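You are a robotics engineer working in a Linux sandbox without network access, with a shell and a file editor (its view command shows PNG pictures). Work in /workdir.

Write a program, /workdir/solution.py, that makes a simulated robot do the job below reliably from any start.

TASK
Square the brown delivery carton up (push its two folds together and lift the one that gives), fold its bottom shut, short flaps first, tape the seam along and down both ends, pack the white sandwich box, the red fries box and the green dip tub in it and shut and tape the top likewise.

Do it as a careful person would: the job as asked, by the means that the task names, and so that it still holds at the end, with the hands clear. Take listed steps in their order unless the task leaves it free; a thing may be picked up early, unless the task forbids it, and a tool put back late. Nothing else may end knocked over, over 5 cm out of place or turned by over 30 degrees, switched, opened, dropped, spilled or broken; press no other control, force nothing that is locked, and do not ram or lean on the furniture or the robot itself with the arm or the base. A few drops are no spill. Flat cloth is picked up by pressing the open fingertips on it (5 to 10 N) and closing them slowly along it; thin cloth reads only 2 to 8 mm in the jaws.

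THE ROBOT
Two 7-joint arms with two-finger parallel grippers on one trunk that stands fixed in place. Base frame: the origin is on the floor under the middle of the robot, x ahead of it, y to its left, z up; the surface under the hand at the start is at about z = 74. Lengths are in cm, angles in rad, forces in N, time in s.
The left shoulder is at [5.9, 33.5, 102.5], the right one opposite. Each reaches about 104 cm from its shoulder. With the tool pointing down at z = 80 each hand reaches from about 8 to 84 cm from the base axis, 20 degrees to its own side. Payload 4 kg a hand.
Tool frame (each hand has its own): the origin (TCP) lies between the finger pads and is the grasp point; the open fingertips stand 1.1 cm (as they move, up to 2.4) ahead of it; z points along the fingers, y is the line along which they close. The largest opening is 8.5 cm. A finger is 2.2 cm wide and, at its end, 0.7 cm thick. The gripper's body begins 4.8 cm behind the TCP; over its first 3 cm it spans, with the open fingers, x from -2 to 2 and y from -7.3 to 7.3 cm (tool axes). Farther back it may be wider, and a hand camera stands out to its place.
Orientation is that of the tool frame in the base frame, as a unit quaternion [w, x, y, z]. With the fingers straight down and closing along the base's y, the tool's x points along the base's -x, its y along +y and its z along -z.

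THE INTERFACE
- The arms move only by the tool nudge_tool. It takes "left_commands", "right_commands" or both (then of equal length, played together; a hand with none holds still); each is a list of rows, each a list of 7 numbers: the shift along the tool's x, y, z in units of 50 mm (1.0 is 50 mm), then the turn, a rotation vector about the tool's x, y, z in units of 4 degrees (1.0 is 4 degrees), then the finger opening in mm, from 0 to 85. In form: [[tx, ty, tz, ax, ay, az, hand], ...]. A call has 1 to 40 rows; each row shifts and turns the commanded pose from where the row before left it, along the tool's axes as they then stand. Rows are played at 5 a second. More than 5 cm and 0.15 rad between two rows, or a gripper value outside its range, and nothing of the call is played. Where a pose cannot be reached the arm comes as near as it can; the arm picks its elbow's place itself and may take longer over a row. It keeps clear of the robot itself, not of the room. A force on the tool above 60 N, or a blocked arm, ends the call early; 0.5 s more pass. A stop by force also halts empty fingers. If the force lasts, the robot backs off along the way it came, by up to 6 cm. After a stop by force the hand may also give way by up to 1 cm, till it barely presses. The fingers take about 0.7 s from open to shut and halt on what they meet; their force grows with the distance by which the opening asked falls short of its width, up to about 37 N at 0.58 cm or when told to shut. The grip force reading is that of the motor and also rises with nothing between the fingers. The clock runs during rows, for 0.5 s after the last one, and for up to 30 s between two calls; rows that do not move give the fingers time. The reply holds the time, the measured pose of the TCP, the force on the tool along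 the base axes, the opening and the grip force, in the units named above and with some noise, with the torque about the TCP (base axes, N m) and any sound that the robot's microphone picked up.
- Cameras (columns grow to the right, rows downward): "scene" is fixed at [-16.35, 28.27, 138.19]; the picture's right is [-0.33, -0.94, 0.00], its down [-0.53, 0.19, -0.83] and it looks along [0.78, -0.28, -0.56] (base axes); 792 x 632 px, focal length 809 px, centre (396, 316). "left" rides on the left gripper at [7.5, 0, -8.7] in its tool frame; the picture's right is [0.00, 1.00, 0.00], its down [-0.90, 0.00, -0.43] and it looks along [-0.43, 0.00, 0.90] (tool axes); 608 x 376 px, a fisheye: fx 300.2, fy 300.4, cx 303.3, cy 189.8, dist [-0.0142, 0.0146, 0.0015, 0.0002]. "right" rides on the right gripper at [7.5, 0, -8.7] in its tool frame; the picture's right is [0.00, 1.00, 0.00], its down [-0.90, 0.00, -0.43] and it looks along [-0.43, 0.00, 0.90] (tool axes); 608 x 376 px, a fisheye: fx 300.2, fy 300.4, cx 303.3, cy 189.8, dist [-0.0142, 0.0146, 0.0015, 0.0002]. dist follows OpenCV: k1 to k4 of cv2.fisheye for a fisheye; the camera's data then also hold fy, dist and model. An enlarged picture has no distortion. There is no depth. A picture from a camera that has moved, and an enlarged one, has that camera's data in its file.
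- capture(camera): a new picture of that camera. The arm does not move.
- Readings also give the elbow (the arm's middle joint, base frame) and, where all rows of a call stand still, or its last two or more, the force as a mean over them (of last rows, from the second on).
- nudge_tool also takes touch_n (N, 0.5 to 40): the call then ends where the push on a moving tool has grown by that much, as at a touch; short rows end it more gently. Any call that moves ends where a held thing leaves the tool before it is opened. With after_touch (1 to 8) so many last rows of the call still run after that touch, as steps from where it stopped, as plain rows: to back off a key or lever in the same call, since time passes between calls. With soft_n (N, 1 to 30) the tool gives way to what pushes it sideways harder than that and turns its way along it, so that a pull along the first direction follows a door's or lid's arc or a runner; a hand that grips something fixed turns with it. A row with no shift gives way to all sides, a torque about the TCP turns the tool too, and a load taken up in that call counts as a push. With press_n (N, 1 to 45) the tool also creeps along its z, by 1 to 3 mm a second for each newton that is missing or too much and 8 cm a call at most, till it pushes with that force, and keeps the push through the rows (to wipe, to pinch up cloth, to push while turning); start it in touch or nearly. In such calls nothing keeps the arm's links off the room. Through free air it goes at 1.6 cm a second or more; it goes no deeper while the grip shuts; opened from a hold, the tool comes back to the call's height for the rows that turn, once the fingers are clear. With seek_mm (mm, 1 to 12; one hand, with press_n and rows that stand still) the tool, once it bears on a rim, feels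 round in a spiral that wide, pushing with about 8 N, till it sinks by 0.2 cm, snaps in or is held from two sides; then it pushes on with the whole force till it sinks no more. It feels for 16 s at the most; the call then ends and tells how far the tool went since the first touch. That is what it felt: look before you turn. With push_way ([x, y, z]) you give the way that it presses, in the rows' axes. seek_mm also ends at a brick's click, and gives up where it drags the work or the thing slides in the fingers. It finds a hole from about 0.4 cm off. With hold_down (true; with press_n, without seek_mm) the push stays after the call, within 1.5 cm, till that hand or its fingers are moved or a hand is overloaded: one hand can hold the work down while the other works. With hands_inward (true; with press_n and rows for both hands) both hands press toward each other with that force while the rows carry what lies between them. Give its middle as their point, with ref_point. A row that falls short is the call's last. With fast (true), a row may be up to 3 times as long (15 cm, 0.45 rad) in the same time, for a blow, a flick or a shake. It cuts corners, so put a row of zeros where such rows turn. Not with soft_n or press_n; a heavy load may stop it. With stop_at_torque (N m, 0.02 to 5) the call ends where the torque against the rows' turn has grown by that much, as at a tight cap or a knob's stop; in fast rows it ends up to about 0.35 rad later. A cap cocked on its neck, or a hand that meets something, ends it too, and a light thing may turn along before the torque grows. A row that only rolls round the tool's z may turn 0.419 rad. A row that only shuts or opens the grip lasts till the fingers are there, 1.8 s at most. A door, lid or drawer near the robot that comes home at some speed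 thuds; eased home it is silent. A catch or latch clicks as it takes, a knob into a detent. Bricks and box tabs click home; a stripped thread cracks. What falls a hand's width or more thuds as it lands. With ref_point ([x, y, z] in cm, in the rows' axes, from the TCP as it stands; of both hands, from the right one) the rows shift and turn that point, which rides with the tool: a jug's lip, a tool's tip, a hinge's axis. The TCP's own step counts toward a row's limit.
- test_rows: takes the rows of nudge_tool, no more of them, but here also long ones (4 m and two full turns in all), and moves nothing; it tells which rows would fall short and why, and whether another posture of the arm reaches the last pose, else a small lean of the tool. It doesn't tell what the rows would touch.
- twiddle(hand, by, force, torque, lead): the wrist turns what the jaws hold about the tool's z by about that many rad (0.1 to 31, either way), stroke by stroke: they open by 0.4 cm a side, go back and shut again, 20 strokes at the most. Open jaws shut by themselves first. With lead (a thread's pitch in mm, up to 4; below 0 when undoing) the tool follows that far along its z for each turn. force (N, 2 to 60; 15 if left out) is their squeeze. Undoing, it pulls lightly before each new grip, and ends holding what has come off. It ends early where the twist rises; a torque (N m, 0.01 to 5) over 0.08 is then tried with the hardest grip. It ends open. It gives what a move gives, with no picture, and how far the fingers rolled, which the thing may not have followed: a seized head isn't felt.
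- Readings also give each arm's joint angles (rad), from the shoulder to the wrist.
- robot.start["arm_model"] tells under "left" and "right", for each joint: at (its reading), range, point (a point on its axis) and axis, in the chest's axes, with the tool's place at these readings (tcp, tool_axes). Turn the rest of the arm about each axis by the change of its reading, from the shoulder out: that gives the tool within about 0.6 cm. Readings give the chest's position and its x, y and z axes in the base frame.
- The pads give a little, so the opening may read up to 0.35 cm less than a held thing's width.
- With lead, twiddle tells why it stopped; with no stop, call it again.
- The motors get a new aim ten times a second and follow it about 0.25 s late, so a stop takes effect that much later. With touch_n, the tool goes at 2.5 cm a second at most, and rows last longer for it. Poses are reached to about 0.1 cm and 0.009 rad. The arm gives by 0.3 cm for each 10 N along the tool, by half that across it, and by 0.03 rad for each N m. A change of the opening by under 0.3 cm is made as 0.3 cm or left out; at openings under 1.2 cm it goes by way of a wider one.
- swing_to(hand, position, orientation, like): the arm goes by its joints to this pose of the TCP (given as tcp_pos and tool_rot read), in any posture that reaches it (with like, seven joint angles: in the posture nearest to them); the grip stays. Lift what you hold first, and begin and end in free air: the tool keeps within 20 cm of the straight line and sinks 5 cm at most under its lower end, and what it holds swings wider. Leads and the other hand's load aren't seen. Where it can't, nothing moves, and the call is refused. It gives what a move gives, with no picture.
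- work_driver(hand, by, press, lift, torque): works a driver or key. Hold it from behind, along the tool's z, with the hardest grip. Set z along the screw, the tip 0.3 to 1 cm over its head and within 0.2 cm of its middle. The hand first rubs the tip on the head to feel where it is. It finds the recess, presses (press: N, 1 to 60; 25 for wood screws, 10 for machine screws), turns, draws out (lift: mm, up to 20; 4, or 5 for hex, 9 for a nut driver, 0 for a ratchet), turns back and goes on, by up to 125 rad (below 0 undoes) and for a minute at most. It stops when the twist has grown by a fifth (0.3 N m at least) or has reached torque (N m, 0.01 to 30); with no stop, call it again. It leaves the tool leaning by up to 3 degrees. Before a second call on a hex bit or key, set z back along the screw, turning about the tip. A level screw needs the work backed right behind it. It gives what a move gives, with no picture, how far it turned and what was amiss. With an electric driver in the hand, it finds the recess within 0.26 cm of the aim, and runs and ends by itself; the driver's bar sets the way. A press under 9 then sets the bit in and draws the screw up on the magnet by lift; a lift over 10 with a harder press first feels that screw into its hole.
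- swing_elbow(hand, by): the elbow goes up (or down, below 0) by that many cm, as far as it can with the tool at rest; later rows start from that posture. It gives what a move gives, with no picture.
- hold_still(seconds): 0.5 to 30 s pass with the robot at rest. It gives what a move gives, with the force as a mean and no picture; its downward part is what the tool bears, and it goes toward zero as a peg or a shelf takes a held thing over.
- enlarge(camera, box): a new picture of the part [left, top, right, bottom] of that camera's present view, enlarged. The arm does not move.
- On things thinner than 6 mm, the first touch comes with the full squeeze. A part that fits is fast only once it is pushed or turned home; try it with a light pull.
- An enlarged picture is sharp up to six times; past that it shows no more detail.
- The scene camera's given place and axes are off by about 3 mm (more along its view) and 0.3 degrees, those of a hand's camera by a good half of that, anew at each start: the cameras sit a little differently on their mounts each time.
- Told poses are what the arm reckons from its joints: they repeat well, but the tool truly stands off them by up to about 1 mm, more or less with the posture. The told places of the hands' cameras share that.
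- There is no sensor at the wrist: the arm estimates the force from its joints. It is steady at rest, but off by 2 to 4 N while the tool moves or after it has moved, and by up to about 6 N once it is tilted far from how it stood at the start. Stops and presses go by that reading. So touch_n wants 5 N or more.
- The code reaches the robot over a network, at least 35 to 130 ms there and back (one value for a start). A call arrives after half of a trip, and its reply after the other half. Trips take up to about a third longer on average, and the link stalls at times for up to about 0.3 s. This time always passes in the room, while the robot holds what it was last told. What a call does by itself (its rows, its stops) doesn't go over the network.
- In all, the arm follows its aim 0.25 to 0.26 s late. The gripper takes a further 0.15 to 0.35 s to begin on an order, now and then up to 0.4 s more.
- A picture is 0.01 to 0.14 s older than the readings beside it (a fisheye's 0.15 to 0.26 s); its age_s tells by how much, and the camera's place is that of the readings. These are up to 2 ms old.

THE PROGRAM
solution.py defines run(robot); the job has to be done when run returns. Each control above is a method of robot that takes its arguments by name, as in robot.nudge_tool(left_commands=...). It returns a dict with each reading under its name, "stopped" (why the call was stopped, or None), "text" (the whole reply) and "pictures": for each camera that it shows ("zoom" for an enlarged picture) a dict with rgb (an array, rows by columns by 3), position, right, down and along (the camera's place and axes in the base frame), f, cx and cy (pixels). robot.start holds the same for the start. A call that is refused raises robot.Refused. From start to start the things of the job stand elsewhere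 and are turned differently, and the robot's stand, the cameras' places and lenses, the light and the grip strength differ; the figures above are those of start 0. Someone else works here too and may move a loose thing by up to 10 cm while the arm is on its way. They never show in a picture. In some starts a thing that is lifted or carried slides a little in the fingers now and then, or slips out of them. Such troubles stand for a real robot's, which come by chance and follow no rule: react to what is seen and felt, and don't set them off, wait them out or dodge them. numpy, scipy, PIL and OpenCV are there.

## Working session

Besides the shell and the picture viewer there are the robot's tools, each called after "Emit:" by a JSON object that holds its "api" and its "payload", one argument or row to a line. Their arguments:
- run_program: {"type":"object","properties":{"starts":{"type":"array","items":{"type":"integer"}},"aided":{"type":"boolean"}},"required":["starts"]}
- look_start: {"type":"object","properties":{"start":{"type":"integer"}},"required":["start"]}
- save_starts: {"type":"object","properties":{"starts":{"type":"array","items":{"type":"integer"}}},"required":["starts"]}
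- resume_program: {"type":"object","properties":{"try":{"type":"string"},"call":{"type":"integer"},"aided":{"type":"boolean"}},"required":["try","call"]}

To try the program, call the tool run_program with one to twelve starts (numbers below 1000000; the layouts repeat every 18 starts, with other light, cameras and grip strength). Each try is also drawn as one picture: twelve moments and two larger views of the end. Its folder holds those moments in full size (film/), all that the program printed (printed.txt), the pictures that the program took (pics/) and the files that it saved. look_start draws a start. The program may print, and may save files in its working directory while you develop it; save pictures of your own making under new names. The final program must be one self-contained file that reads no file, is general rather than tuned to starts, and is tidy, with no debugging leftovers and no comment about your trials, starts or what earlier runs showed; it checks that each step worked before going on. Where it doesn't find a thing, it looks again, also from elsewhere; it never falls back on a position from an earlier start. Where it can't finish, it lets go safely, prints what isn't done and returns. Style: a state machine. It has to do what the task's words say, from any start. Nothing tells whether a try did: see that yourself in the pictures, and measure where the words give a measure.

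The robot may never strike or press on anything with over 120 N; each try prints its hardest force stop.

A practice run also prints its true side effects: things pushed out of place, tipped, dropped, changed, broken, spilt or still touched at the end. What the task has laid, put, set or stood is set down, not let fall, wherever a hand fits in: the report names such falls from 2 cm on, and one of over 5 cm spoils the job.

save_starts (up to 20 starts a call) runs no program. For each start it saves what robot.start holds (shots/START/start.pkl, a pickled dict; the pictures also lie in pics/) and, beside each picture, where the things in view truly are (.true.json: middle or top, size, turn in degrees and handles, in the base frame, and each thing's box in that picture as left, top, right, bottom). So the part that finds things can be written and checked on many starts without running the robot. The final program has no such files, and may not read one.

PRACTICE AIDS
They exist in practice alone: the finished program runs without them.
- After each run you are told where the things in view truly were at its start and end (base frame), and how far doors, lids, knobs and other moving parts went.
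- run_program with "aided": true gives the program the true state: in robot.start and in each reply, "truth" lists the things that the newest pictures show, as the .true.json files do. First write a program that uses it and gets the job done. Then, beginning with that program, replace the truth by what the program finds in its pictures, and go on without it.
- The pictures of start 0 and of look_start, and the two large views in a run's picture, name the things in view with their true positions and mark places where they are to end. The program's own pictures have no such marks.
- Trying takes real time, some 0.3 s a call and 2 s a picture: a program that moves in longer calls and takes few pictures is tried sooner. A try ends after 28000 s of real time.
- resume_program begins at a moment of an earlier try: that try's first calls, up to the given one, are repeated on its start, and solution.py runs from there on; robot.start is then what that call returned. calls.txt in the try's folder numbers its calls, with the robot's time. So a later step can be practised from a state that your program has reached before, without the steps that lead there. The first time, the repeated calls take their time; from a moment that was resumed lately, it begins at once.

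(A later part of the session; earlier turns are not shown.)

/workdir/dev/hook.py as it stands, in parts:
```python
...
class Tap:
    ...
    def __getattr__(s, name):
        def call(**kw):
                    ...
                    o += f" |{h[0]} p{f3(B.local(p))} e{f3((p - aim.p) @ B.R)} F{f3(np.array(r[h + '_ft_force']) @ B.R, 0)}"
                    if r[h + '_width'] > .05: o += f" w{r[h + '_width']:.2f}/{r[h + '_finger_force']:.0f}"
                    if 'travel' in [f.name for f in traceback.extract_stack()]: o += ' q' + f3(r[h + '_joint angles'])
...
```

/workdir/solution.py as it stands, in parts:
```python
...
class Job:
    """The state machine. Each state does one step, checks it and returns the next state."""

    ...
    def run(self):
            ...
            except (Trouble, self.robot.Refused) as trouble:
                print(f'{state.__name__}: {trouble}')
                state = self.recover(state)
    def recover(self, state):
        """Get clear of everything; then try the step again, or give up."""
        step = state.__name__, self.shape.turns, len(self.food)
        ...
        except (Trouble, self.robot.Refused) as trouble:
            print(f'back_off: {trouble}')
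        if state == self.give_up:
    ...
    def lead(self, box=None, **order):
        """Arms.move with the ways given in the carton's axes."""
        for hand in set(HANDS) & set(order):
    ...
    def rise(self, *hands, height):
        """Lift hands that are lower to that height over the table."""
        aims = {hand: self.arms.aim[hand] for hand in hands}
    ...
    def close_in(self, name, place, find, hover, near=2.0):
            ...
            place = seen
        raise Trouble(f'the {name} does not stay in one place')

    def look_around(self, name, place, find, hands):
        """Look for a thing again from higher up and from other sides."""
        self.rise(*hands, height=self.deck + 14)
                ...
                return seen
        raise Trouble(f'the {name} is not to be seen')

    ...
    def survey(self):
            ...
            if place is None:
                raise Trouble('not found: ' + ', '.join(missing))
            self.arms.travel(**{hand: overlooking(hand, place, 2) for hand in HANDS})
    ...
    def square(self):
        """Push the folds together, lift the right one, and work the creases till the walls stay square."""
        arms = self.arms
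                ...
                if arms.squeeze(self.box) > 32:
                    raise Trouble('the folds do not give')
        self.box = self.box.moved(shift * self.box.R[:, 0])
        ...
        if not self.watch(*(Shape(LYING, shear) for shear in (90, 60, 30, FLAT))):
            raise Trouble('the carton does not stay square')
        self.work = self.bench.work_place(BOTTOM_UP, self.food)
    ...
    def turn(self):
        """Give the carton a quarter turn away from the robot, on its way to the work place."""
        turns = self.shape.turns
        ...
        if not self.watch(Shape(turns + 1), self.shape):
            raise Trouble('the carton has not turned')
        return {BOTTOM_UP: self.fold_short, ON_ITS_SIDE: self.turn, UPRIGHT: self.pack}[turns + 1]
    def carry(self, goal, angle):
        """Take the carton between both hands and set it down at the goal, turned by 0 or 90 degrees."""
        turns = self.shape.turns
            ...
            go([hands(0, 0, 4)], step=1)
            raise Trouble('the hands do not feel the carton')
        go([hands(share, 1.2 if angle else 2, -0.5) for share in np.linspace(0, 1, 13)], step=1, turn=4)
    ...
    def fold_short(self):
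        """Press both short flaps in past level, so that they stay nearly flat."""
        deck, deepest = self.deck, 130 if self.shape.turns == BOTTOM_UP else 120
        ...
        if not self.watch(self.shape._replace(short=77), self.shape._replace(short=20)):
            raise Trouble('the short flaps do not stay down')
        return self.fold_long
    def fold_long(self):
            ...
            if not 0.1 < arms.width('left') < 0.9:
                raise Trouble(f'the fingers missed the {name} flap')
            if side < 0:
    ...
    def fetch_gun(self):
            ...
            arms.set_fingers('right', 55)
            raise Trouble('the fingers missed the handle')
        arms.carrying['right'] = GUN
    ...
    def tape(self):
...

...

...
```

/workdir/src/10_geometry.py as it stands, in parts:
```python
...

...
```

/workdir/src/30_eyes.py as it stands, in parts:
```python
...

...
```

View /workdir/tmp/m.png

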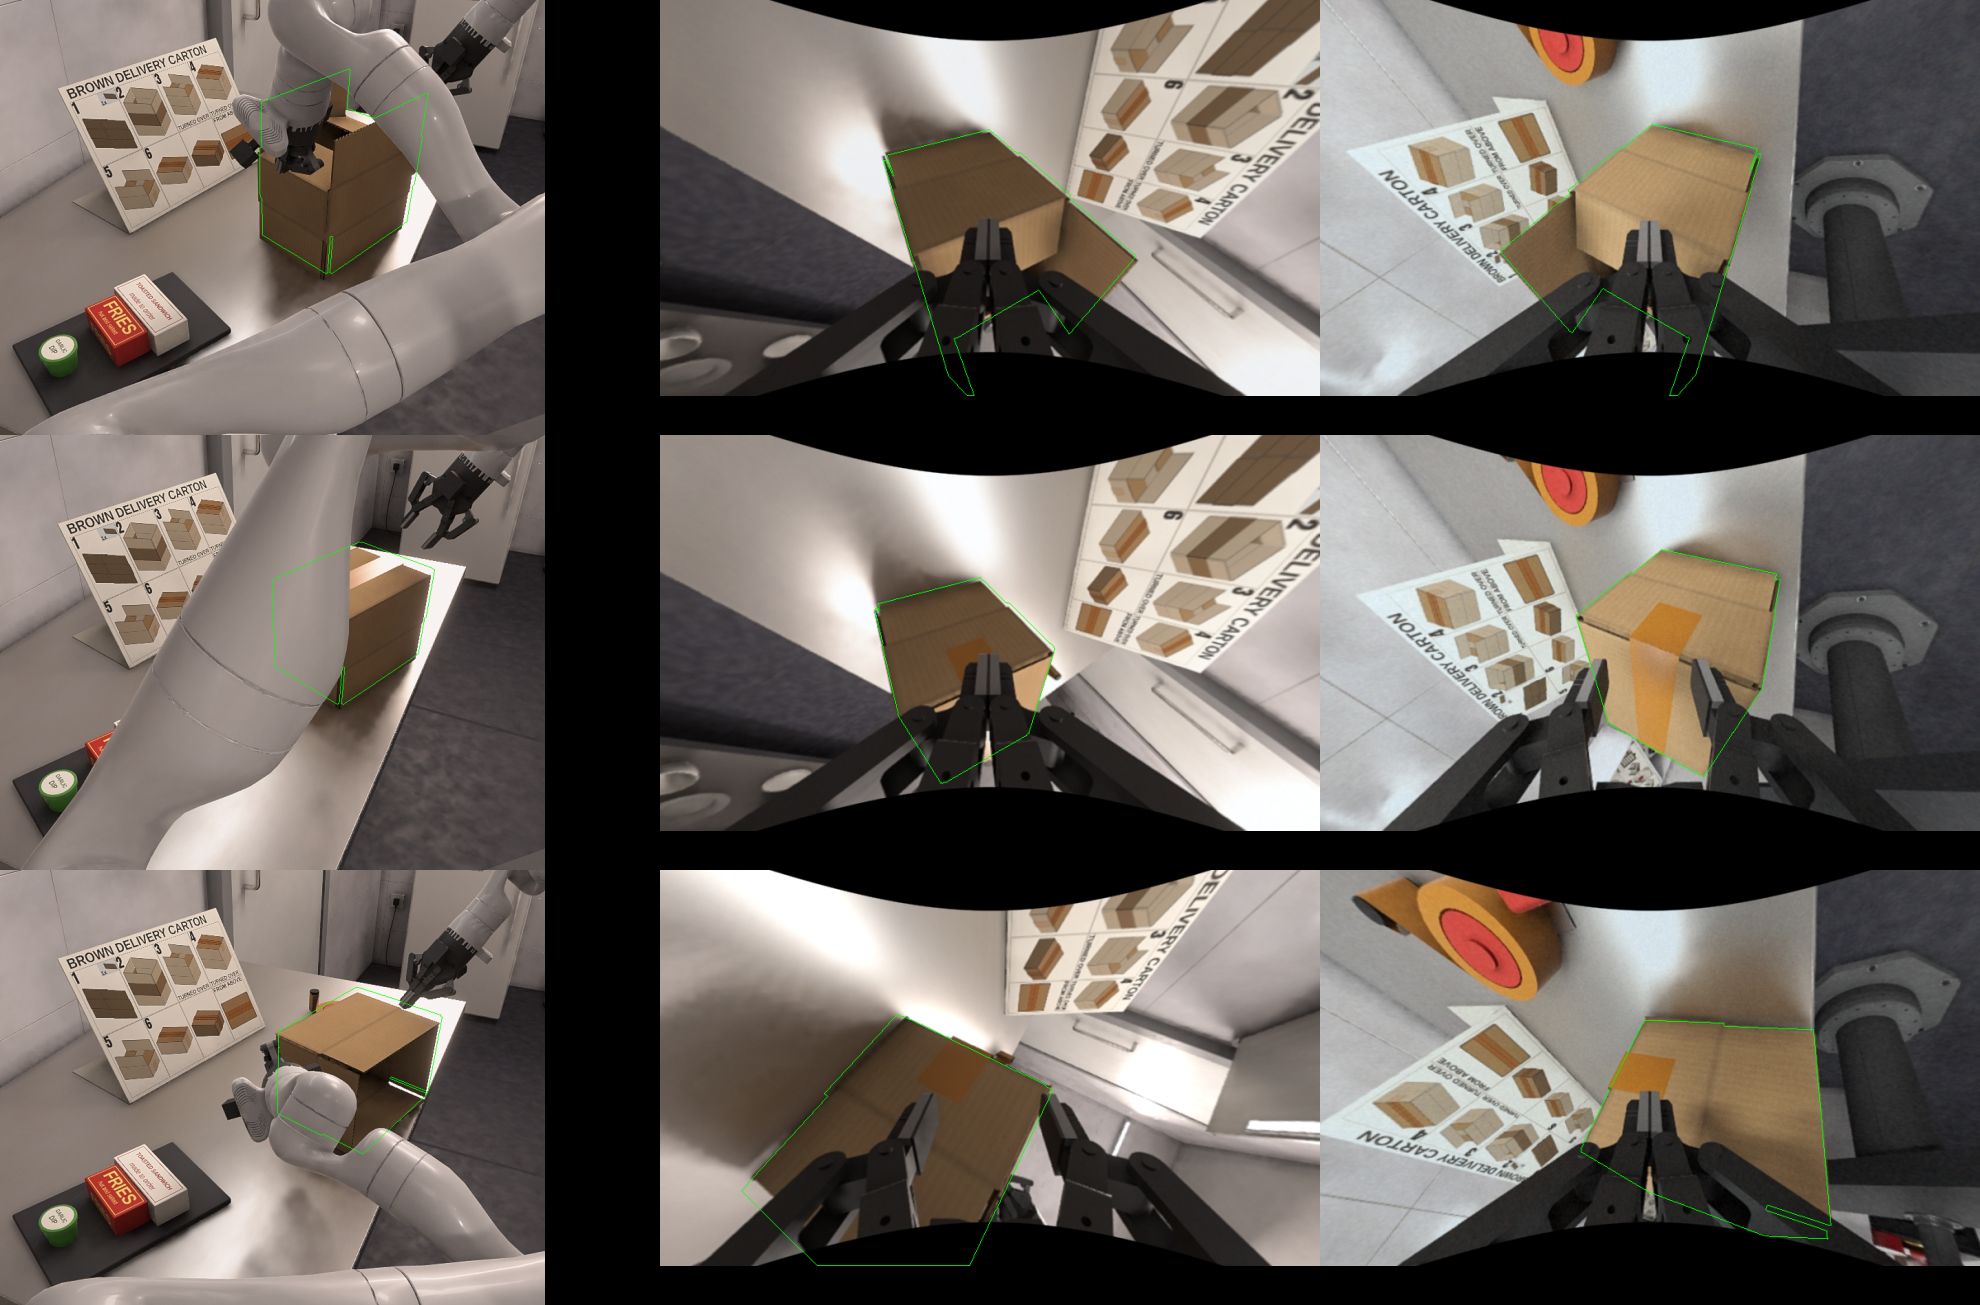

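```bash
cd /workdir && python3 - <<'E'
s=open('src/20_arms.py').read()
s=s.replace("if touch and 'touch' in stop:","if touch and 'as was asked' in stop:")
open('src/20_arms.py','w').write(s)

s=open('src/40_poses.py').read()
def sub(a,b):
    global s
    assert a in s,a
    s=s.replace(a,b)
sub('''def turner(''','''def at_left_wall(angle):
    """A fingertip low on the left wall of the lying carton, whose walls stand at the angle."""
    c, s = cos_sin(angle)
    return at_fold(-1, -12 + 4 * c - 0.4 * s, 0.4 + 4 * s + 0.4 * c, np.interp(angle, [90, 135], [45, 70]))


def at_right_wall(angle, tilt):
    c, s = cos_sin(angle)
    return at_fold(1, 12 + 15.2 * c + 0.4 * s, 0.4 + 15.2 * s - 0.4 * c, 16, tilt)


def least_tilt(box, pose):
    """The least tilt toward the robot with which the right arm reaches a pose."""
    return next((tilt for tilt in range(25, 60, 5) if stretch('right', box @ pose(tilt)) < REACH - 3), 60)


def turner(''')
sub('''def pivot_tilt(box, height):
    return next((tilt for tilt in range(25, 55, 5)
                 if stretch('right', box @ pivot((height + 4) * Z, tilt, 3)) < REACH - 3), 55)


''','')
sub("@ aimed(-Z, side * X)\n    return pushing(axes, vec(side * 12.15","@ aimed(-Z, X)\n    return pushing(axes, vec(side * 12.15")
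sub('''def on_long_flaps(deck, height):''','''def on_long_flaps(deck, height, grip=80):''')
sub("return Pose(vec(-4, 0, deck + height) - axes @ vec(-1.1, 0, 1.1), axes, 85)","return Pose(vec(-5.5, 0, deck + height) - axes @ vec(-1.1, 0, 1.3), axes, grip)")
sub(s[s.index('def facing_gun'):s.index('def overlooking')],'''def watching(hand, deck):
    """A camera on the carton from beyond the hand's end of it."""
    if hand == 'left':
        return Pose(vec(-23, -2, deck + 7), aimed(vec(1, 0.1, -0.4), Z), 85)
    return Pose(vec(18, -5, deck + 12), rot(X, 25) @ rot(Y, 20) @ aimed(-Z, X), 85)


''')
sub("((17, -1, -20), (-14, -5, 58))","((16, -2, -32), (-14, -6, 58))")
sub('''    def squaring_shift(self):''','''    def leaflet(self, points):
        """Distance of points from the space behind the flat, where the leaflet leans."""
        x, y, z = self.flat.local(points).T
        return np.maximum.reduce([0.55 * z - 0.83 * (y - 18.5), z - 27, np.abs(x - 9) - 24])

    def squaring_shift(self):''')
sub('''        def placed(p):
            return np.stack''','''        def at(p):
            return np.stack''')
s=s.replace("self.room(placed(point))","self.room(at(point))").replace("np.linalg.norm(placed(pose.wrist)","np.linalg.norm(at(pose.wrist)")
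open('src/40_poses.py','w').write(s)
E
cat > src/50_job.py <<'E'
# --------------------------------------------------------------------------------------------- job

class Job:
    """The state machine. Each state does one step, checks it and returns the next state."""

    ATTEMPTS = 4

    def __init__(self, robot):
        self.robot = robot
        self.arms = Arms(robot, self.clearance)
        self.eyes = Eyes(robot, self.arms)
        self.box, self.shape = None, Shape(LYING, shear=FLAT)
        self.bench = self.work = self.gun = self.gun_home = None
        self.food, self.taped = {}, set()
        self.setbacks = Counter()

    def run(self):
        state = self.survey
        while state:
            try:
                state = state()
            except (Trouble, self.robot.Refused) as trouble:
                print(f'{state.__name__}: {trouble}')
                state = self.recover(state)

    def recover(self, state):
        """Get clear of everything; then try the step again, or give up."""
        step = state.__name__, self.shape.turns, len(self.food)
        self.setbacks[step] += 1
        try:
            self.back_off()
        except (Trouble, self.robot.Refused) as trouble:
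            print(f'back_off: {trouble}')
        if state == self.give_up:
            return None
        if self.setbacks[step] >= self.ATTEMPTS:
            return self.give_up
        if state in (self.tape, self.return_gun, self.inspect) and not self.arms.carrying['right']:
            return self.fetch_gun
        return state

    # ------------------------------------------------------------------------------------- helpers

    @property
    def deck(self):
        return MIDDLE[self.shape.turns] + 5.3

    def clearance(self, points):
        """How far points are from the carton, from the leaflet and from what lies low on the table."""
        if not self.bench:
            return points[:, 2] - TABLE - 27
        corners = np.vstack(carton_model(self.shape)['brown'])
        beyond = np.abs(self.box.local(points) - (corners.max(0) + corners.min(0)) / 2) - np.ptp(corners, axis=0) / 2
        carton = np.linalg.norm(excess(beyond), axis=1) + np.minimum(beyond.max(1), 0)
        return np.minimum.reduce([carton, self.bench.leaflet(points), points[:, 2] - TABLE - 5])

    def lead(self, **order):
        """Arms.move with the ways given in the carton's axes."""
        for hand in set(HANDS) & set(order):
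            order[hand] = [self.box @ pose for pose in listed(order[hand])]
        return self.arms.move(**order)

    def rise(self, *hands, height):
        """Lift hands that are lower to that height over the table."""
        aims = {hand: self.arms.aim[hand] for hand in hands if self.arms.aim[hand].p[2] < TABLE + height}
        if aims:
            self.arms.move(**{hand: [within_reach(hand, aim.moved(share * (TABLE + height - aim.p[2]) * Z), REACH - 1)
                                     for share in (0.5, 1)] for hand, aim in aims.items()})

    def back_off(self):
        arms = self.arms
        arms.settle(*HANDS)
        for hand in HANDS:
            if not arms.carrying[hand]:
                arms.set_fingers(hand, min(85, 10 * arms.width(hand) + 10))
                arms.shift(step=1, **{hand: -2.5 * arms.aim[hand].R[:, 2] + Z})
        self.rise('left', height=self.deck + 14)
        self.rise('right', height=self.deck + (28 if arms.carrying['right'] == GUN else 14))

    def close_in(self, name, place, find, ways, near=2.0):
        """Go to the start of the ways that suit a thing's place and look, till it is seen in that place."""
        for attempt in range(6):
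            hovering = {hand: [within_reach(hand, way[0], REACH), *way[1:]] for hand, way in ways(place).items()}
            self.arms.travel(**hovering)
            seen = find(place)
            if seen and place.gap(seen)[0] < near and place.gap(seen)[1] < 4 * near:
                return seen
            place = seen or self.look_around(name, place, find, list(hovering))
            if name == CARTON:
                self.box = place
        raise Trouble(f'the {name} does not stay in one place')

    def look_around(self, name, place, find, hands):
        """Look for a thing again from higher up and from other sides."""
        for offset in (vec(-8, 0, 0), vec(-4, 9, 0), vec(-4, -9, 0)):
            self.arms.travel(**{hand: overlooking(hand, place.p + offset, len(hands)) for hand in hands})
            seen = find(place)
            if seen:
                return seen
        raise Trouble(f'the {name} is not to be seen')

    def find_carton(self, near=2.0, **ways):
        """Go to the start of ways given in the carton's axes and see where it stands."""
        self.box = self.close_in(CARTON, self.box, lambda guess: self.eyes.carton(guess, self.shape),
                                 lambda box: {hand: [box @ pose for pose in listed(way)] for hand, way in ways.items()}, near)

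    def watch(self):
        """Turn both hands' cameras on the carton."""
        self.arms.travel(**{hand: within_reach(hand, self.box @ watching(hand, self.deck)) for hand in HANDS})

    def looks_like(self, *shapes):
        """Take on the likeliest of the shapes and tell if it is the first."""
        self.shape, self.box = self.eyes.likeliest(self.box, shapes)
        return self.shape == shapes[0]

    # ------------------------------------------------------------------------- finding and squaring

    def survey(self):
        found = self.eyes.survey()
        for place in (vec(55, 15, 0), vec(62, -15, 0), vec(70, -35, 0), None):
            missing = [name for name in (CARTON, GUN, *SIZE) if name not in found]
            if not missing:
                break
            if place is None:
                raise Trouble('not found: ' + ', '.join(missing))
            self.arms.travel(**{hand: overlooking(hand, place, 2) for hand in HANDS})
            found = {**found, **self.eyes.survey()}
        self.box, self.gun = found.pop(CARTON), found.pop(GUN)
        self.food = {name: found[name] for name in SIZE}
        self.bench = Bench(self.box, self.eyes.table_edge(self.box), self.food)
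        return self.square

    def square(self):
        """Push the folds together, lift the right one, and work the creases till the walls stay square."""
        arms = self.arms
        self.looks_like(*(Shape(LYING, shear) for shear in (FLAT, 15, 30, 45, 60, 75, 90)))
        start = self.shape.shear

        def plan(flat):
            shift = self.bench.squaring_shift(flat) * excess(1 - start / 60)
            return shift, *fold_posture(flat), least_tilt(flat, lambda tilt: at_right_wall(80, tilt).moved(vec(shift + 2, 0, 2)))

        def folds(angle, gap=0.0):
            c, s = cos_sin(angle)
            slid = shift * np.clip((angle - 25) / 65, 0, 1)
            push = np.interp(angle, [FLAT, 15, 30, 50, 90], [0.6, 1.2, 0.9, 0.3, 0])
            return (at_fold(-1, slid - 11.8 - gap, np.interp(angle, [FLAT, 40, 90], [0.42, 0.45, 0.9]),
                            np.interp(angle, [FLAT, 15, 40, 90], [12, 14, 16, 32])),
                    at_fold(1, slid + 12 + 17 * c - push + 1.3 * gap, 0.32 + 17 * s,
                            np.interp(angle, [15, 90], [lean, 16]), np.interp(angle, [30, 90], [tilt, wall_tilt])))

        shift, lean, tilt, wall_tilt = plan(self.box)
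        left, right = folds(start, 1.5)
        self.find_carton(left=[left.moved(10 * Z), left, at_left_wall(135)], right=[right.moved(10 * Z), right, folds(90)[1]])
        shift, lean, tilt, wall_tilt = plan(self.box)
        left, right = folds(start, 1.5)
        self.lead(step=2, hold=1, left=[left.moved(2.5 * Z), left], right=[right.moved(2.5 * Z), right])
        left, right = folds(start)
        self.lead(step=0.3, left=left, right=right)
        for angles in ((15, 20), (25, 30), (35, 40), (45, 50), range(55, 91, 5)):
            way = [folds(angle) for angle in angles if angle > start]
            if way:
                self.lead(step=0.7, left=[pair[0] for pair in way], right=[pair[1] for pair in way])
                if arms.squeeze(self.box) > 32:
                    raise Trouble('the folds do not give')
        self.box, self.shape = self.box.moved(shift * self.box.R[:, 0]), Shape(LYING)
        self.lead(step=0.6, right=[at_right_wall(90, wall_tilt).moved(vec(1, 0, z)) for z in (1.5, 0)])
        angles = range(90, 136, 5)
        self.lead(step=0.8, left=[at_left_wall(a) for a in angles], right=[at_right_wall(a, wall_tilt) for a in angles])
        arms.wait(10)
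        self.lead(step=1, right=[at_right_wall(angle, wall_tilt) for angle in range(130, 79, -10)])
        self.lead(step=1.5, left=[at_left_wall(135).moved(-4 * X), at_left_wall(110).moved(vec(-6, 0, 12))],
                  right=[at_right_wall(80, wall_tilt).moved(vec(1, 0, z)) for z in (0, 3)])
        self.watch()
        if not self.looks_like(*(Shape(LYING, shear) for shear in (90, 60, 30, FLAT))):
            raise Trouble('the carton does not stay square')
        self.work = self.bench.work_place(BOTTOM_UP, self.food)
        return self.turn

    # ------------------------------------------------------------------------------------- turning

    def turn(self):
        """Give the carton a quarter turn away from the robot, on its way to the work place."""
        before = self.shape
        self.carry(self.box.toward(self.work, 0.5) if before.turns == BOTTOM_UP else self.work, 90)
        if not self.looks_like(Shape(before.turns + 1), before):
            raise Trouble('the carton has not turned')
        return {BOTTOM_UP: self.fold_short, ON_ITS_SIDE: self.turn, UPRIGHT: self.pack}[self.shape.turns]

    def carry(self, goal, angle):
        """Take the carton between both hands and set it down at the goal, turned by 0 or 90 degrees."""
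        turns = self.shape.turns
        heights = MIDDLE[turns], MIDDLE[turns + angle // 90]
        offset = {ON_ITS_SIDE: -2 * Y, UPRIGHT: 2 * Z}.get(turns, 0 * Z)

        def hands(box, *stages):
            """Both ways through stages of share of the way, lift and gap."""
            tilts = [least_tilt(place, lambda tilt: pivot((height + 4) * Z, tilt, 3)) for place, height in zip((box, goal), heights)]
            ways = {'left': [], 'right': []}
            for share, lift, gap in stages:
                c, s = cos_sin(share * angle)
                middle = (heights[0] * c + heights[1] * s + lift) * Z + rot(X, -share * angle) @ offset
                place = box.toward(goal, share)
                ways['left'].append(place @ turner(middle, 15 + angle * (0.5 - share), gap))
                ways['right'].append(place @ pivot(middle, tilts[0] + share * (tilts[1] - tilts[0]), gap))
            return ways

        def go(*stages, **order):
            self.arms.move(**hands(self.box, *stages), **order)

        aloft = [(share, 1.2 if angle else 2, -0.5) for share in np.linspace(0, 1, 13)]
        self.box = self.close_in(CARTON, self.box, lambda guess: self.eyes.carton(guess, self.shape),
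                                 lambda box: hands(box, (0, 4, 5), *aloft[::3], (1, 4, 5)))
        go((0, 0, 2), step=2)
        go((0, 0, -0.5), step=0.4, hold=3)
        if self.arms.spread(self.box) < 0.2:
            go((0, 0, 4), step=1)
            raise Trouble('the hands do not feel the carton')
        go(*aloft, step=1, turn=4)
        go((1, 0.1, -0.5), step=0.3, hold=2)
        go((1, 0.1, 1), step=0.4)
        go((1, 0.1, 4), (1, 4, 5), step=2, hold=1)
        self.box = goal

    def put_right(self):
        """Carry the carton back to the work place if it has left it. Tells whether it had."""
        distance, angle = self.box.gap(self.work)
        if distance > 4 or angle > 12:
            self.carry(self.work, 0)
            return True
        return False

    # ------------------------------------------------------------------------------------- folding

    def fold_short(self):
        """Press both short flaps in past level, so that they stay nearly flat."""
        deck, deepest = self.deck, 130 if self.shape.turns == BOTTOM_UP else 120

        def flaps(angles, shift=0 * X):
            return {hand: [at_short_flap(SIDE[hand], deck, angle).moved(shift * vec(SIDE[hand], 1, 1)) for angle in angles]
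                    for hand in HANDS}

        hovers = flaps([-20], vec(2, 0, 5))
        self.find_carton(**{hand: hovers[hand] + way for hand, way in flaps([0, 60, deepest]).items()})
        if self.put_right():
            return self.fold_short
        self.lead(step=2, **flaps([-20]))
        self.lead(step=1, **flaps(range(-10, deepest + 1, 10)))
        self.arms.wait(10)
        self.lead(step=1.2, **flaps(range(deepest - 10, 49, -10)))
        self.lead(step=2, **{hand: way + hovers[hand] for hand, way in flaps([20], 2 * Z).items()})
        self.watch()
        if not self.looks_like(self.shape._replace(short=77), self.shape._replace(short=20)):
            raise Trouble('the short flaps do not stay down')
        return self.fold_long

    def fold_long(self):
        """Crease the next long flap over the short ones, which the right hand holds down for the first."""
        arms, deck = self.arms, self.deck
        side, name = (-1, 'near') if self.shape.near < 30 else (1, 'far')
        rest = getattr(self.shape, name)

        def flap(angles, grip=0, back=0.0):
            return [at_long_flap(side, deck, angle, grip, back) for angle in angles]

        holder = [on_short_flaps(deck, height) for height in (12, 3, -1.5)] if side < 0 else watching('right', deck)
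        self.find_carton(left=flap([rest], 40, 7) + flap([rest, 75]), right=holder)
        if self.put_right():
            return self.fold_long
        self.lead(step=2, left=flap([rest], 40, 7) + flap([rest], 40))
        arms.set_fingers('left', 0)
        if not 0.1 < arms.width('left') < 0.9:
            raise Trouble(f'the fingers missed the {name} flap')
        if side < 0:
            self.lead(step=1.5, hold=2, right=holder)
        self.lead(left=flap(range(rest + 5, 46, 5)))
        if side < 0:
            self.lead(step=2, right=[holder[0], holder[0].moved(12 * X)])
        self.lead(left=flap(range(50, 76, 5)))
        arms.wait(8)
        self.lead(left=flap(range(70, 39, -5)))
        arms.set_fingers('left', 30)
        self.lead(hold=1, left=flap([40], 40, 7))
        if not self.looks_like(self.shape._replace(**{name: 38}), self.shape._replace(**{name: 5})):
            raise Trouble(f'the {name} flap has sprung back')
        return self.fold_long if self.shape.far < 30 else self.fetch_gun

    # -------------------------------------------------------------------------------------- taping

    def fetch_gun(self):
        arms = self.arms

        def way(gun):
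            grip = (gun @ gun_grip(gun_skew(gun))).opened(55)
            return {'right': [grip.moved(height * Z) for height in (7, 4, 0)]}

        self.gun = self.close_in(GUN, self.gun, self.eyes.gun, way)
        self.gun_home = self.gun_home or self.gun
        arms.move(step=2, hold=1, right=way(self.gun)['right'][1:])
        arms.set_fingers('right', 0)
        if abs(arms.width('right') - HANDLE) > 0.25:
            arms.set_fingers('right', 55)
            raise Trouble('the fingers missed the handle')
        arms.carrying['right'], arms.held['right'] = GUN, gun_grip()
        arms.shift(step=0.7, right=2 * Z)
        self.rise('right', height=12)
        return self.return_gun if self.shape.turns in self.taped else self.tape

    def roller(self, *way):
        """The tool's poses for places of the gun's roller, given by x, height over the carton's top and lean."""
        return [taping(x, self.deck + z, lean) @ self.arms.held['right'] for x, z, lean in way]

    def tape(self):
        """Hold the long flaps shut and roll the tape up the right end, along the seam and down the left end."""
        arms, deck = self.arms, self.deck
        self.find_carton(left=[on_long_flaps(deck, 12), on_long_flaps(deck, 0), beside_seam(deck, 0)],
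                         right=self.roller((22, 1, -15), (12.5, -TAIL, -32), (11, 1, 8), (-12.4, 1, 30), (-12.7, -TAIL, 58)))
        self.lead(step=2, left=[on_long_flaps(deck, 12), on_long_flaps(deck, 7)])
        self.lead(step=1, left=on_long_flaps(deck, 0))
        self.lead(step=0.4, hold=3, left=on_long_flaps(deck, -2.2))
        wall = self.stick_tape()
        corner = [(wall, -1.5, -30), (wall, 0.2, -18), (wall - 0.1, 1.0, -5), (wall - 1, 1.05, 6)]
        self.lead(step=0.5, turn=5, right=self.roller(*corner))
        height = self.roll_on(0.85, (10, 8), (7, 8), (3, 8))
        self.lead(step=0.7, left=on_long_flaps(deck, 2, 85))
        self.lead(left=[on_long_flaps(deck, 3, 0).moved(-3 * X), beside_seam(deck, 3)])
        self.lead(step=0.5, hold=3, left=[beside_seam(deck, 0), beside_seam(deck, -1.5)])
        height = self.roll_on(height, (-1, 12), (-6, 20), (-10.5, 28))
        self.cut_tape(-12.7 + (wall - 12.5) / 2, height)
        self.lead(step=1, left=beside_seam(deck, 4))
        self.shape = Shape(self.shape.turns, short=90, near=90, far=90)
        self.lead(left=beside_seam(deck, 8).moved(-10 * X))
        self.taped.add(self.shape.turns)
        return self.return_gun

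    def stick_tape(self):
        """Press the roller on the right end, harder and harder, till tape comes off. Tells the roller's x."""
        arms, across = self.arms, self.box.R[:, 0]
        self.lead(step=1.5, hold=2, right=self.roller((19, -TAIL, -32), (14.9, -TAIL, -32)))
        free = arms.lag('right')
        for wall in np.arange(14, 11, -0.3):
            self.lead(step=0.5, hold=2, right=self.roller((wall, -TAIL, -32)))
            if (arms.lag('right') - free) @ across > 0.3 or arms.width('right') > HANDLE + 0.1:
                self.lead(step=0.5, hold=2, right=self.roller((wall, 2.5 - TAIL, -32)))
                if 'rip' in arms.heard:
                    return wall
                self.lead(step=1, right=self.roller((wall + 2, 2.5 - TAIL, -32), (wall + 2, -TAIL, -32)))
        raise Trouble('the tape does not stick')

    def roll_on(self, height, *stations):
        """Roll along the seam through stations of x and lean, keeping a light press. Tells the roller's height."""
        for x, lean in stations:
            self.lead(step=0.8, hold=2, right=self.roller((x, height, lean)))
            press = self.arms.lag('right')[2] + 2 * excess(self.arms.width('right') - HANDLE - 0.1)
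            height += np.clip(0.8 * (press - 0.35), -0.4, 0.8)
        return height

    def cut_tape(self, wall, height):
        """Roll down the left end and bring the blade onto the tape."""
        corner = [(-12.4 + (wall + 12.4) * s, height * c, 30 + 0.31 * a) for a in (0, 30, 60, 90) for c, s in [cos_sin(a)]]
        self.lead(step=0.5, hold=2, right=self.roller(*corner, (wall, -TAIL, 58)))
        for lean in (48, 41, 36, 31):
            self.lead(turn=2, hold=2, right=self.roller((wall, -TAIL, lean)))
            if 'snap' in self.arms.heard:
                break
        self.lead(step=0.7, right=self.roller((-16.5, -TAIL, lean)))
        self.lead(right=self.roller((-17, 4, 24), (20, 5, 0)))

    def return_gun(self):
        arms = self.arms
        grip = gun_rest(self.gun_home) @ arms.held['right']
        arms.travel(right=[within_reach('right', grip.moved(10 * Z), REACH), grip])
        arms.move(step=1.5, right=grip.moved(2 * Z))
        arms.move(step=0.4, hold=2, right=grip)
        arms.carrying['right'] = None
        arms.set_fingers('right', 50)
        arms.move(step=1.5, hold=1, right=[grip.moved(3 * Z), within_reach('right', grip.moved(7 * Z), REACH)])
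        self.gun = self.eyes.gun(grip @ arms.held['right'].inverse())
        if not self.gun:
            self.gun = self.gun_home
            raise Trouble('the tape gun is not lying in its place')
        return self.inspect

    def inspect(self):
        """See that the flaps are shut and that the tape runs along the seam and down both ends."""
        self.watch()
        shut = self.looks_like(self.shape, Shape(self.shape.turns, short=77, near=38, far=38))
        if not shut or not self.eyes.taped(self.box, self.deck):
            self.taped.remove(self.shape.turns)
            raise Trouble('the tape does not cover the seam and both ends')
        if self.shape.turns == UPRIGHT:
            return self.finish
        far = any(not choose_grip('right', name, place, self.box, True) for name, place in self.food.items())
        self.work = self.bench.work_place(UPRIGHT, self.food, far)
        return self.turn

    # ------------------------------------------------------------------------------------- packing

    def pack(self):
        """Put the next piece of food in; the left hand passes on what the right cannot reach."""
        arms, name = self.arms, next(iter(self.food))
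        lowered, final = STOWAGE[name]

        def stowed(x, height, held=None):
            return Pose(vec(x, 0, FLOOR + height), rot(Z, 0 if name == TUB else 90)) @ (held or arms.held['right'])

        if not arms.carrying['right']:
            self.put_right()
            if arms.carrying['left'] or not choose_grip('right', name, self.food[name], self.box, True):
                self.pass_on(name)
            self.park('left')
            self.pick('right', name)
        self.find_carton(right=[stowed(lowered, 21), stowed(lowered, 0)])
        self.lead(step=1.5, right=[stowed(lowered, 21), stowed(lowered, 1)])
        self.lead(step=0.4, hold=2, right=[stowed(lowered, 0.4), stowed(final, 0.4), stowed(final, 0)])
        self.release('right')
        self.lead(step=2, hold=1, right=stowed(final, 21))
        if not self.eyes.inside(name, self.box):
            raise Trouble(f'the {name} is not in the carton')
        del self.food[name]
        return self.pack if self.food else self.fold_short

    def park(self, hand):
        self.arms.travel(**{hand: parked(hand)})

    def pass_on(self, name):
        arms = self.arms
        if not arms.carrying['left']:
            arms.travel(right=within_reach('right', self.box @ watching('right', self.deck)))
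            self.pick('left', name, 8)
        spot = self.bench.spot(self.box)
        turns = range(0, 360, 15) if name == TUB else (0, 180)
        spot = min((spot @ Pose(0 * X, rot(Z, turn)) for turn in turns),
                   key=lambda place: awkwardness('left', place @ arms.held['left'], self.box))
        tool = spot @ arms.held['left']
        arms.travel(left=[tool.moved(8 * Z), tool])
        arms.move(step=1.5, left=tool.moved(1 * Z))
        arms.move(step=0.3, hold=2, left=tool)
        self.release('left')
        arms.shift(step=2, left=8 * Z)
        self.food[name] = spot

    def pick(self, hand, name, lift=22):
        arms = self.arms

        def grip(place):
            choice = choose_grip(hand, name, place, self.box, hand == 'right')
            if not choice:
                self.food[name] = place
                raise Trouble(f'the {hand} hand does not reach the {name}')
            return choice

        def way(place):
            turned, held = grip(place)
            return {hand: [(turned @ held).moved(height * Z).opened(78) for height in (8, 0)]}

        self.food[name] = self.close_in(name, self.food[name], lambda guess: self.eyes.food(name, guess), way)
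        turned, held = grip(self.food[name])
        tool = turned @ held
        arms.travel(**{hand: [tool.moved(5 * Z), tool]})
        arms.move(step=1.5, hold=1, **{hand: tool})
        arms.set_fingers(hand, 10 * SIZE[name][1] / abs(held.R[1, 1]) - 5)
        if arms.reading[hand + '_finger_force'] < 8:
            arms.set_fingers(hand, 78)
            raise Trouble(f'the fingers missed the {name}')
        arms.carrying[hand], arms.held[hand] = name, held
        arms.shift(step=0.7, **{hand: 2 * Z})
        self.rise(hand, height=tool.p[2] - TABLE + lift)

    def release(self, hand):
        self.arms.carrying[hand] = None
        self.arms.set_fingers(hand, 10 * self.arms.width(hand) + 8)

    # -------------------------------------------------------------------------------------- ending

    def finish(self):
        self.arms.travel(**{hand: parked(hand) for hand in HANDS})
        print('The carton is packed and taped.')

    def give_up(self):
        """Set down what the hands hold and tell what is left to do."""
        steps = {'squaring the carton': self.work, 'taping its bottom': BOTTOM_UP in self.taped,
                 'packing it': self.bench and not self.food, 'taping its top': UPRIGHT in self.taped}
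        print('Not done: ' + (', '.join(step for step, done in steps.items() if not done) or 'tidying up'))


def run(robot):
    Job(robot).run()
E
python3 - <<'E'
def edit(f,*pairs):
    s=open(f).read()
    for a,b in pairs:
        assert a in s,(f,a)
        s=s.replace(a,b)
    open(f,'w').write(s)
edit('/workdir/src/10_geometry.py',("GUN_HEIGHT = 3.0\n","GUN_HEIGHT, HANDLE = 3.0, 2.2\n"),
 ("ROLLER, ROLLER_RADIUS = np.array([10.5, -6.0, 0.0]), 1.2","ROLLER = np.array([10.5, -6.0, 0.0])\nTAIL = 6.3                      # how far the roller goes down the carton's ends"))
edit('/workdir/src/40_poses.py',("def squaring_shift(self):","def squaring_shift(self, flat):"),("self.board.local(self.flat.point(hand + shift * X))","self.board.local(flat.point(hand + shift * X))"))
edit('/workdir/src/30_eyes.py',("        self.strayed = False\n",""),
('''        return max(shapes, key=lambda shape: refine(views, carton_model(shape), box, 2.0, 0.2)[1])
''','''        fits = {shape: refine(views, carton_model(shape), box, 2.0, 0.1) for shape in shapes}
        shape = max(shapes, key=lambda shape: fits[shape][1])
        return shape, fits[shape][0]

    def taped(self, box, deck):
        return True
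'''))
E
cat > dev/dry.py <<'E'
# kinematic dry run of the whole job on the known layouts
import traceback
GUNS={0:(92,-28,33),1:(70,-66,18),2:(100,-32,48),3:(96,-36,40),4:(94,-37,45),5:(96,-38,30),6:(92,-31,46),7:(71,-64,-17),8:(91,-35,53),9:(67,-66,12),10:(95,-37,45),11:(95,-34,22),12:(66,-58,-1),13:(95,-37,39),14:(71,-63,-1),15:(77,-58,-1),16:(95,-37,41),17:(99,-36,55)}
E=json.load(open('dev/edges.json')); V=os.environ.get('V')
def stack():
    f=sys._getframe(1); out=[]
    while f:
        if isinstance(f.f_locals.get('self'),Job) and f.f_code.co_name not in ('lead','go','run','<lambda>','close_in','find_carton'): out.append(f.f_code.co_name)
        f=f.f_back
    return out
class Fake:
    class Refused(Exception): pass
    def __init__(s,st):
        s.link={h:Linkage(st,h) for h in HANDS}; s.q={h:np.array(st[h+'_joint angles'],float) for h in HANDS}
        s.cmd={h:s.link[h].poses(s.q[h][None])[0] for h in HANDS}; s.grip=dict.fromkeys(HANDS,85); s.t=0; s.notes=[]; s.swings=0; s.ts=0; s.job=None
        s.start={**st,**s.reply()}; s.worst={}
    def reply(s,text=''):
        r={'text':text+'\nheard: rip snap','stopped':None,'time_s':s.t}; st=stack()
        for h in HANDS:
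            p,R,P,_=s.link[h].forward(s.q[h][None]); x,y,z,w=Rotation.from_matrix(R[0]).as_quat(); wd=s.grip[h]/10
            if 'fold_long' in st and h=='left': wd=max(wd,.45)
            if h=='right' and s.job and ('fetch_gun' in st or s.job.arms.carrying[h]==GUN): wd=max(wd,2.2)
            r.update({h+'_tcp_pos':p[0],h+'_tool_rot':[w,x,y,z],h+'_joint angles':s.q[h],h+'_elbow':P[0,3],h+'_width':wd,h+'_finger_force':20,h+'_ft_force':[0,0,0]})
        return r
    def note(s,key,v):
        s.worst[key]=max(s.worst.get(key,-9),v)
    def nudge_tool(s,touch_n=None,**c):
        n=len(next(iter(c.values()))); s.t+=.6; where='<'.join(stack()[:2])
        for k in range(n):
            s.t+=.2; text=''
            for key,rows in c.items():
                h=key[:-9]; row=np.array(rows[k]); assert np.linalg.norm(row[:3])<=1 and np.radians(4)*np.linalg.norm(row[3:6])<=.15 and 0<=row[6]<=85,row
                s.cmd[h]=s.cmd[h]@Pose(5*row[:3],Rotation.from_rotvec(np.radians(4)*row[3:6]).as_matrix()); s.grip[h]=row[6]
                q,m=s.link[h].approach(s.q[h][None],s.cmd[h],5); s.q[h]=q[0]; d,a=s.link[h].poses(q)[0].gap(s.cmd[h])
                if not 'travel' in [f.name for f in traceback.extract_stack()]:
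                    s.note((where,h[0],'lim'),(np.abs(q[0])-s.link[h].ends+.25).max()); s.note((where,h[0],'sing'),.2-abs(q[0][5]))
                if d>.4 or a>2:
                    text+=f'{h} hand out of reach, approached: row {k+1} (\n'; s.cmd[h]=s.link[h].poses(q)[0]; s.notes.append(f'short {where} {h[0]} {d:.1f} {a:.0f} q{q[0].round(1)}')
            if text: break
        return s.reply(text)
    def swing_to(s,hand,position,orientation,like):
        w,x,y,z=orientation; g=Pose(np.array(position),Rotation.from_quat([x,y,z,w]).as_matrix())
        q,m=s.link[hand].approach(np.array([like]),g,20); dt=1+2.8*np.abs(q[0]-s.q[hand]).max(); s.t+=dt; s.ts+=dt; s.swings+=1
        s.q[hand]=q[0]; s.cmd[hand]=s.link[hand].poses(q)[0]
        if V: print('     swing',hand,q[0].round(1),f'{dt:.0f}s')
        return s.reply()
    def hold_still(s,seconds): s.t+=seconds; return s.reply()
class Eyes:
    def __init__(s,robot,arms): s.r=robot
    def survey(s):
        l=L[str(START)]; f={n:Pose.on_table(*l[TN[n]]['centre'][:2],l[TN[n]]['yaw'],BOARD*(n!=CARTON)) for n in (CARTON,*SIZE)}
        f[GUN]=Pose.on_table(*GUNS[START],3); return f
    def table_edge(s,flat):
        a,d=E[str(START)]; R=rot(Z,a); return Pose(R[:,1]*d+TABLE*Z,R)
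    def carton(s,g,shape): return g
    def likeliest(s,box,shapes): return shapes[0],box
    def gun(s,g): return g
    def food(s,n,g): return g
    def __getattr__(s,n): return lambda *a:True
Arms.spread=lambda s,b:1
Arms.lag=lambda s,h:(lambda j:j.box.R[:,0]*.37*max(0,13.6-(j.box.inverse()@s.aim[h]@s.held[h].inverse()).point(ROLLER)[0])+.35*Z)(s.robot.job)
_travel=Arms.travel; _arc=Arms._arc; _risk=Arms._risk; RISKS=[]
def risk(s,h,p):
    r=_risk(s,h,p); RISKS.append(r); return r
Arms._risk=risk
_swing=Arms._swing; _move=Arms.move
def swing(s,h,q,g):
    RISKS.clear(); _swing(s,h,q,g); s.robot.note(('<'.join(stack()[:2]),h[0],'swingrisk'),min(RISKS)-1.5)
Arms._swing=swing
def travel(s,**w):
    where='<'.join(stack()[:2]); start=dict(s.aim); n=s.robot.swings
    rk={h:_risk(s,h,_arc(s,h,listed(w[h])[0])) for h in w}
    _travel(s,**w)
    for h in w:
        way=listed(w[h]); st=s.linkage[h].strain(s.joints(h)[None],s._dense(h,way[0],way))[0]
        s.robot.note((where,h[0],'strain'),st-1.5)
        if s.robot.swings==n: s.robot.note((where,h[0],'risk'),rk[h]-1.5)
        if V: print(f'  {where} {h[0]} q{s.joints(h).round(1)} strain {st:.1f} risk {rk[h]:.1f}')
Arms.travel=travel
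for START in map(int,sys.argv[1:] or range(18)):
    t0=time.time(); r=Fake(pickle.load(open(f'shots/{START}/start.pkl','rb'))); j=r.job=Job(r); print('==',START,end=' '); j.run()
    print(f'  {r.t:.0f}s swings {r.swings} {r.ts:.0f}s cpu {time.time()-t0:.0f}', '; '.join(f'{a} {h} {k} {v:.1f}' for (a,h,k),v in r.worst.items() if v>.05))
    for n in r.notes[:3]: print('    ',n)
E
cat > dry.sh <<'E'
#!/bin/bash
cd /workdir; cat src/*.py > tmp/t_dry$$.py; echo 'import os' >> tmp/t_dry$$.py; cat dev/v0.py dev/dry.py >> tmp/t_dry$$.py; OMP_NUM_THREADS=1 python3 tmp/t_dry$$.py "$@"; rm tmp/t_dry$$.py
E
chmod +x dry.sh; V=1 ./dry.sh 0 2>&1 | cut -c1-900 | tail -130
```

```text
== 0      swing left [-0.1  0.5 -0.7  1.7 -0.8  0.2  1.9] 4s
     swing left [ 0.1  0.7 -0.9  1.9 -1.8 -0.9  0.9] 4s
  square l q[ 0.1  0.7 -0.9  1.9 -1.8 -0.9  0.9] strain 0.4 risk 0.0
  square r q[-0.2  0.9 -0.2  1.1 -0.3  0.9  0.9] strain 0.0 risk 0.0
  watch<square l q[-0.7  0.9 -1.   2.4  0.6 -0.6  0.5] strain 0.0 risk 0.0
  watch<square r q[-0.1  0.7  0.1  1.2 -0.6  1.3 -0.6] strain 0.0 risk 0.0
     swing left [-0.9  0.9 -1.   2.4  0.5 -0.7  0.4] 1s
     swing left [-0.2  1.2 -1.   2.4 -0.5 -1.7 -1.1] 5s
     swing left [ 0.2  1.2 -1.   2.4 -0.7 -1.8 -1.2] 2s
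  carry<turn l q[ 0.2  1.2 -1.   2.4 -0.7 -1.8 -1.2] strain 0.5 risk 0.0
  carry<turn r q[-0.2  1.   0.1  1.  -0.7  1.3 -0.7] strain 0.0 risk 0.0
     swing left [-0.5  1.2 -1.6  1.4 -1.9 -1.   0. ] 2s
     swing left [-0.   0.8 -0.8  1.4 -0.9 -0.2  0.2] 4s
     swing left [ 0.5  0.4 -0.   1.5  0.1  0.7  0.3] 4s
     swing left [0.9 0.4 0.2 1.5 0.3 0.9 0.3] 2s
  fold_short l q[0.9 0.4 0.2 1.5 0.3 0.9 0.3] strain 0.0 risk 0.0
  fold_short r q[-0.1  0.6  0.2  1.1 -0.6  1.2 -0.7] strain 0.0 risk 0.0
     swing left [ 0.1  0.5 -0.4  1.9  0.7  0.2  0.1] 3s
     swing left [-0.6  0.7 -0.9  2.2  1.  -0.5 -0. ] 3s
  watch<fold_short l q[-0.6  0.7 -0.9  2.2  1.  -0.5 -0. ] strain 0.0 risk 0.0
  watch<fold_short r q[-0.2  0.6  0.1  1.1 -0.6  1.4 -0.6] strain 0.0 risk 0.0
     swing left [-0.2  0.7 -0.6  2.3  0.9 -0.9  0. ] 2s
  fold_long l q[-0.2  0.7 -0.6  2.3  0.9 -0.9  0. ] strain 0.0 risk 0.0
  fold_long r q[ 0.3  0.8  0.1  0.7 -0.1  1.5  0.1] strain 0.0 risk 0.0
  fold_long l q[-0.5  0.9 -0.8  1.8  1.6 -0.6 -0.5] strain 0.0 risk 0.0
  fold_long r q[-0.2  0.6  0.1  1.1 -0.6  1.4 -0.7] strain 0.0 risk 0.0
  fetch_gun r q[-0.2  1.1  0.2  1.1 -1.2  0.7 -1.5] strain 0.0 risk 0.0
     swing left [-0.5  0.8 -0.6  2.   0.8 -0.7  0.7] 2s
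     swing left [-0.2  0.7 -0.6  1.3  0.1  0.6  0.6] 5s
     swing left [ 0.1  0.7 -0.6  1.2  0.   0.7  0.6] 2s
  tape l q[ 0.1  0.7 -0.6  1.2  0.   0.7  0.6] strain 0.0 risk 0.0
  tape r q[-0.4  0.7 -0.1  0.9 -0.7  1.2  0.9] strain 0.2 risk 0.2
  return_gun r q[-0.1  1.   0.3  1.1 -1.2  0.8 -1.6] strain 0.1 risk 0.2
     swing left [-0.5  0.9 -1.1  1.6  0.4  0.4  0.8] 3s
     swing left [-0.7  0.8 -1.1  2.2  0.7 -0.4  0.3] 3s
  watch<inspect l q[-0.7  0.8 -1.1  2.2  0.7 -0.4  0.3] strain 0.0 risk 0.0
  watch<inspect r q[-0.1  0.6  0.2  1.1 -0.7  1.4 -0.6] strain 0.0 risk 0.0
     swing left [-0.6  0.7 -1.1  2.2  0.5 -0.5  0.2] 1s
     swing left [ 0.   0.9 -1.1  2.3 -0.6 -1.5 -0.9] 4s
     swing left [ 0.1  1.1 -1.1  2.3 -0.7 -1.6 -1.1] 1s
  carry<turn l q[ 0.1  1.1 -1.1  2.3 -0.7 -1.6 -1.1] strain 0.6 risk 0.0
  carry<turn r q[-0.2  0.9  0.2  0.9 -0.8  1.4 -0.7] strain 0.0 risk 0.0
  carry<turn l q[ 0.2  1.2 -1.   2.3 -0.6 -1.7 -1.2] strain 0.6 risk 0.0
  carry<turn r q[-0.2  1.   0.2  1.  -0.8  1.3 -0.6] strain 0.0 risk 0.0
     swing left [-0.7  1.2 -1.5  1.4 -1.6 -0.5  0.2] 3s
     swing left [-1.   0.8 -1.4  1.5 -1.1  0.   0.3] 3s
     swing left [-1.5  0.1 -1.1  1.7 -0.   1.2  0.4] 4s
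  park<pack l q[-1.5  0.1 -1.1  1.7 -0.   1.2  0.4] strain 0.0 risk 0.0
  pick<pack r q[ 1.   1.   0.2  0.9 -0.1  1.1 -0.5] strain 0.0 risk 0.5
  pick<pack r q[ 1.   1.   0.2  0.9 -0.1  1.1 -0.5] strain 0.0 risk 0.1
  pack r q[ 0.4  0.7  0.2  1.1 -0.1  1.2  0.2] strain 0.0 risk 0.2
  park<pack l q[-1.5  0.1 -1.1  1.7 -0.   1.2  0.4] strain 0.0 risk 0.0
  pick<pack r q[ 1.1  1.1  0.3  0.7 -0.1  1.1 -0.7] strain 0.0 risk 0.0
  pick<pack r q[ 1.1  1.1  0.3  0.7 -0.1  1.1 -0.7] strain 0.0 risk 0.1
  pack r q[ 0.2  0.6  0.2  1.2 -0.3  1.1  0.4] strain 0.0 risk 0.2
  park<pack l q[-1.5  0.1 -1.1  1.7 -0.   1.2  0.4] strain 0.0 risk 0.0
  pick<pack r q[ 1.1  1.   0.   1.1 -0.2  0.5  0.2] strain 0.1 risk 0.0
  pick<pack r q[ 1.1  1.   0.   1.1 -0.2  0.4  0.2] strain 0.1 risk 0.1
  pack r q[ 0.8  1.   1.   1.  -0.1  1.3 -1.3] strain 0.6 risk 0.2
     swing left [ 0.1  0.9 -1.2  1.5  1.4  1.3 -0.4] 6s
  fold_short l q[ 0.1  0.9 -1.2  1.5  1.4  1.3 -0.4] strain 0.0 risk 1.9
  fold_short r q[ 0.   0.8  0.4  1.2 -0.9  1.1 -0.5] strain 0.2 risk 0.0
     swing left [-0.3  1.  -1.2  1.9  0.8  0.4  0.3] 3s
     swing left [-0.6  1.2 -1.2  2.2  0.2 -0.4  1. ] 3s
  watch<fold_short l q[-0.6  1.2 -1.2  2.2  0.2 -0.4  1. ] strain 0.0 risk 0.0
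  watch<fold_short r q[-0.1  0.8  0.4  1.2 -0.9  1.3 -0.4] strain 0.2 risk 0.0
     swing left [-0.3  1.  -0.7  2.2  0.6 -0.8  0.6] 2s
     swing left [ 0.   0.9 -0.3  2.3  0.9 -1.1  0.1] 2s
  fold_long l q[ 0.   0.9 -0.3  2.3  0.9 -1.1  0.1] strain 0.0 risk 0.0
  fold_long r q[ 0.4  0.8  0.3  0.9 -0.3  1.3  0.3] strain 0.1 risk 0.0
  fold_long l q[-0.2  1.  -0.4  1.8  1.4 -0.9 -0.4] strain 0.0 risk 0.0
  fold_long r q[-0.1  0.8  0.4  1.2 -0.8  1.3 -0.5] strain 0.1 risk 0.0
  fetch_gun r q[-0.1  1.1  0.4  1.1 -1.4  0.8 -1.5] strain 0.2 risk 0.0
     swing right [-0.4  0.8  0.2  1.1 -1.1  0.9 -1.4] 2s
     swing right [-0.7  0.8 -0.5  1.  -0.3  0.9 -0.6] 3s
     swing right [-1.   0.8 -1.2  1.   0.5  1.   0.1] 3s
     swing right [-0.8  1.1 -1.4  1.   0.7  1.   0.3] 2s
  tape l q[ 0.5  0.7  0.1  1.3  2.4 -0.7 -2. ] strain 0.6 risk 0.0
  tape r q[-0.8  1.1 -1.4  1.   0.7  1.   0.3] strain 0.2 risk 0.1
  return_gun r q[-0.4  1.1 -0.5  1.1 -0.2  0.5 -2.1] strain 0.0 risk 0.2
  watch<inspect l q[-0.3  0.8 -0.6  2.2  0.9 -0.7  0.1] strain 0.0 risk 0.0
  watch<inspect r q[-0.6  0.9 -0.9  1.1  0.2  1.1 -1. ] strain 0.0 risk 0.0
     swing left [-0.9  0.5 -0.9  1.9  0.4  0.2  0.3] 4s
     swing left [-1.5  0.1 -1.1  1.7 -0.   1.2  0.4] 4s
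  finish l q[-1.5  0.1 -1.1  1.7 -0.   1.2  0.4] strain 0.0 risk 0.0
  finish r q[-1.7  0.3 -1.5  1.7  0.2  1.2  0.2] strain 0.2 risk 0.0
The carton is packed and taped.
  683s swings 34 102s cpu 17 square l lim 0.1; carry<turn l lim 0.1; fold_long l lim 0.1
```

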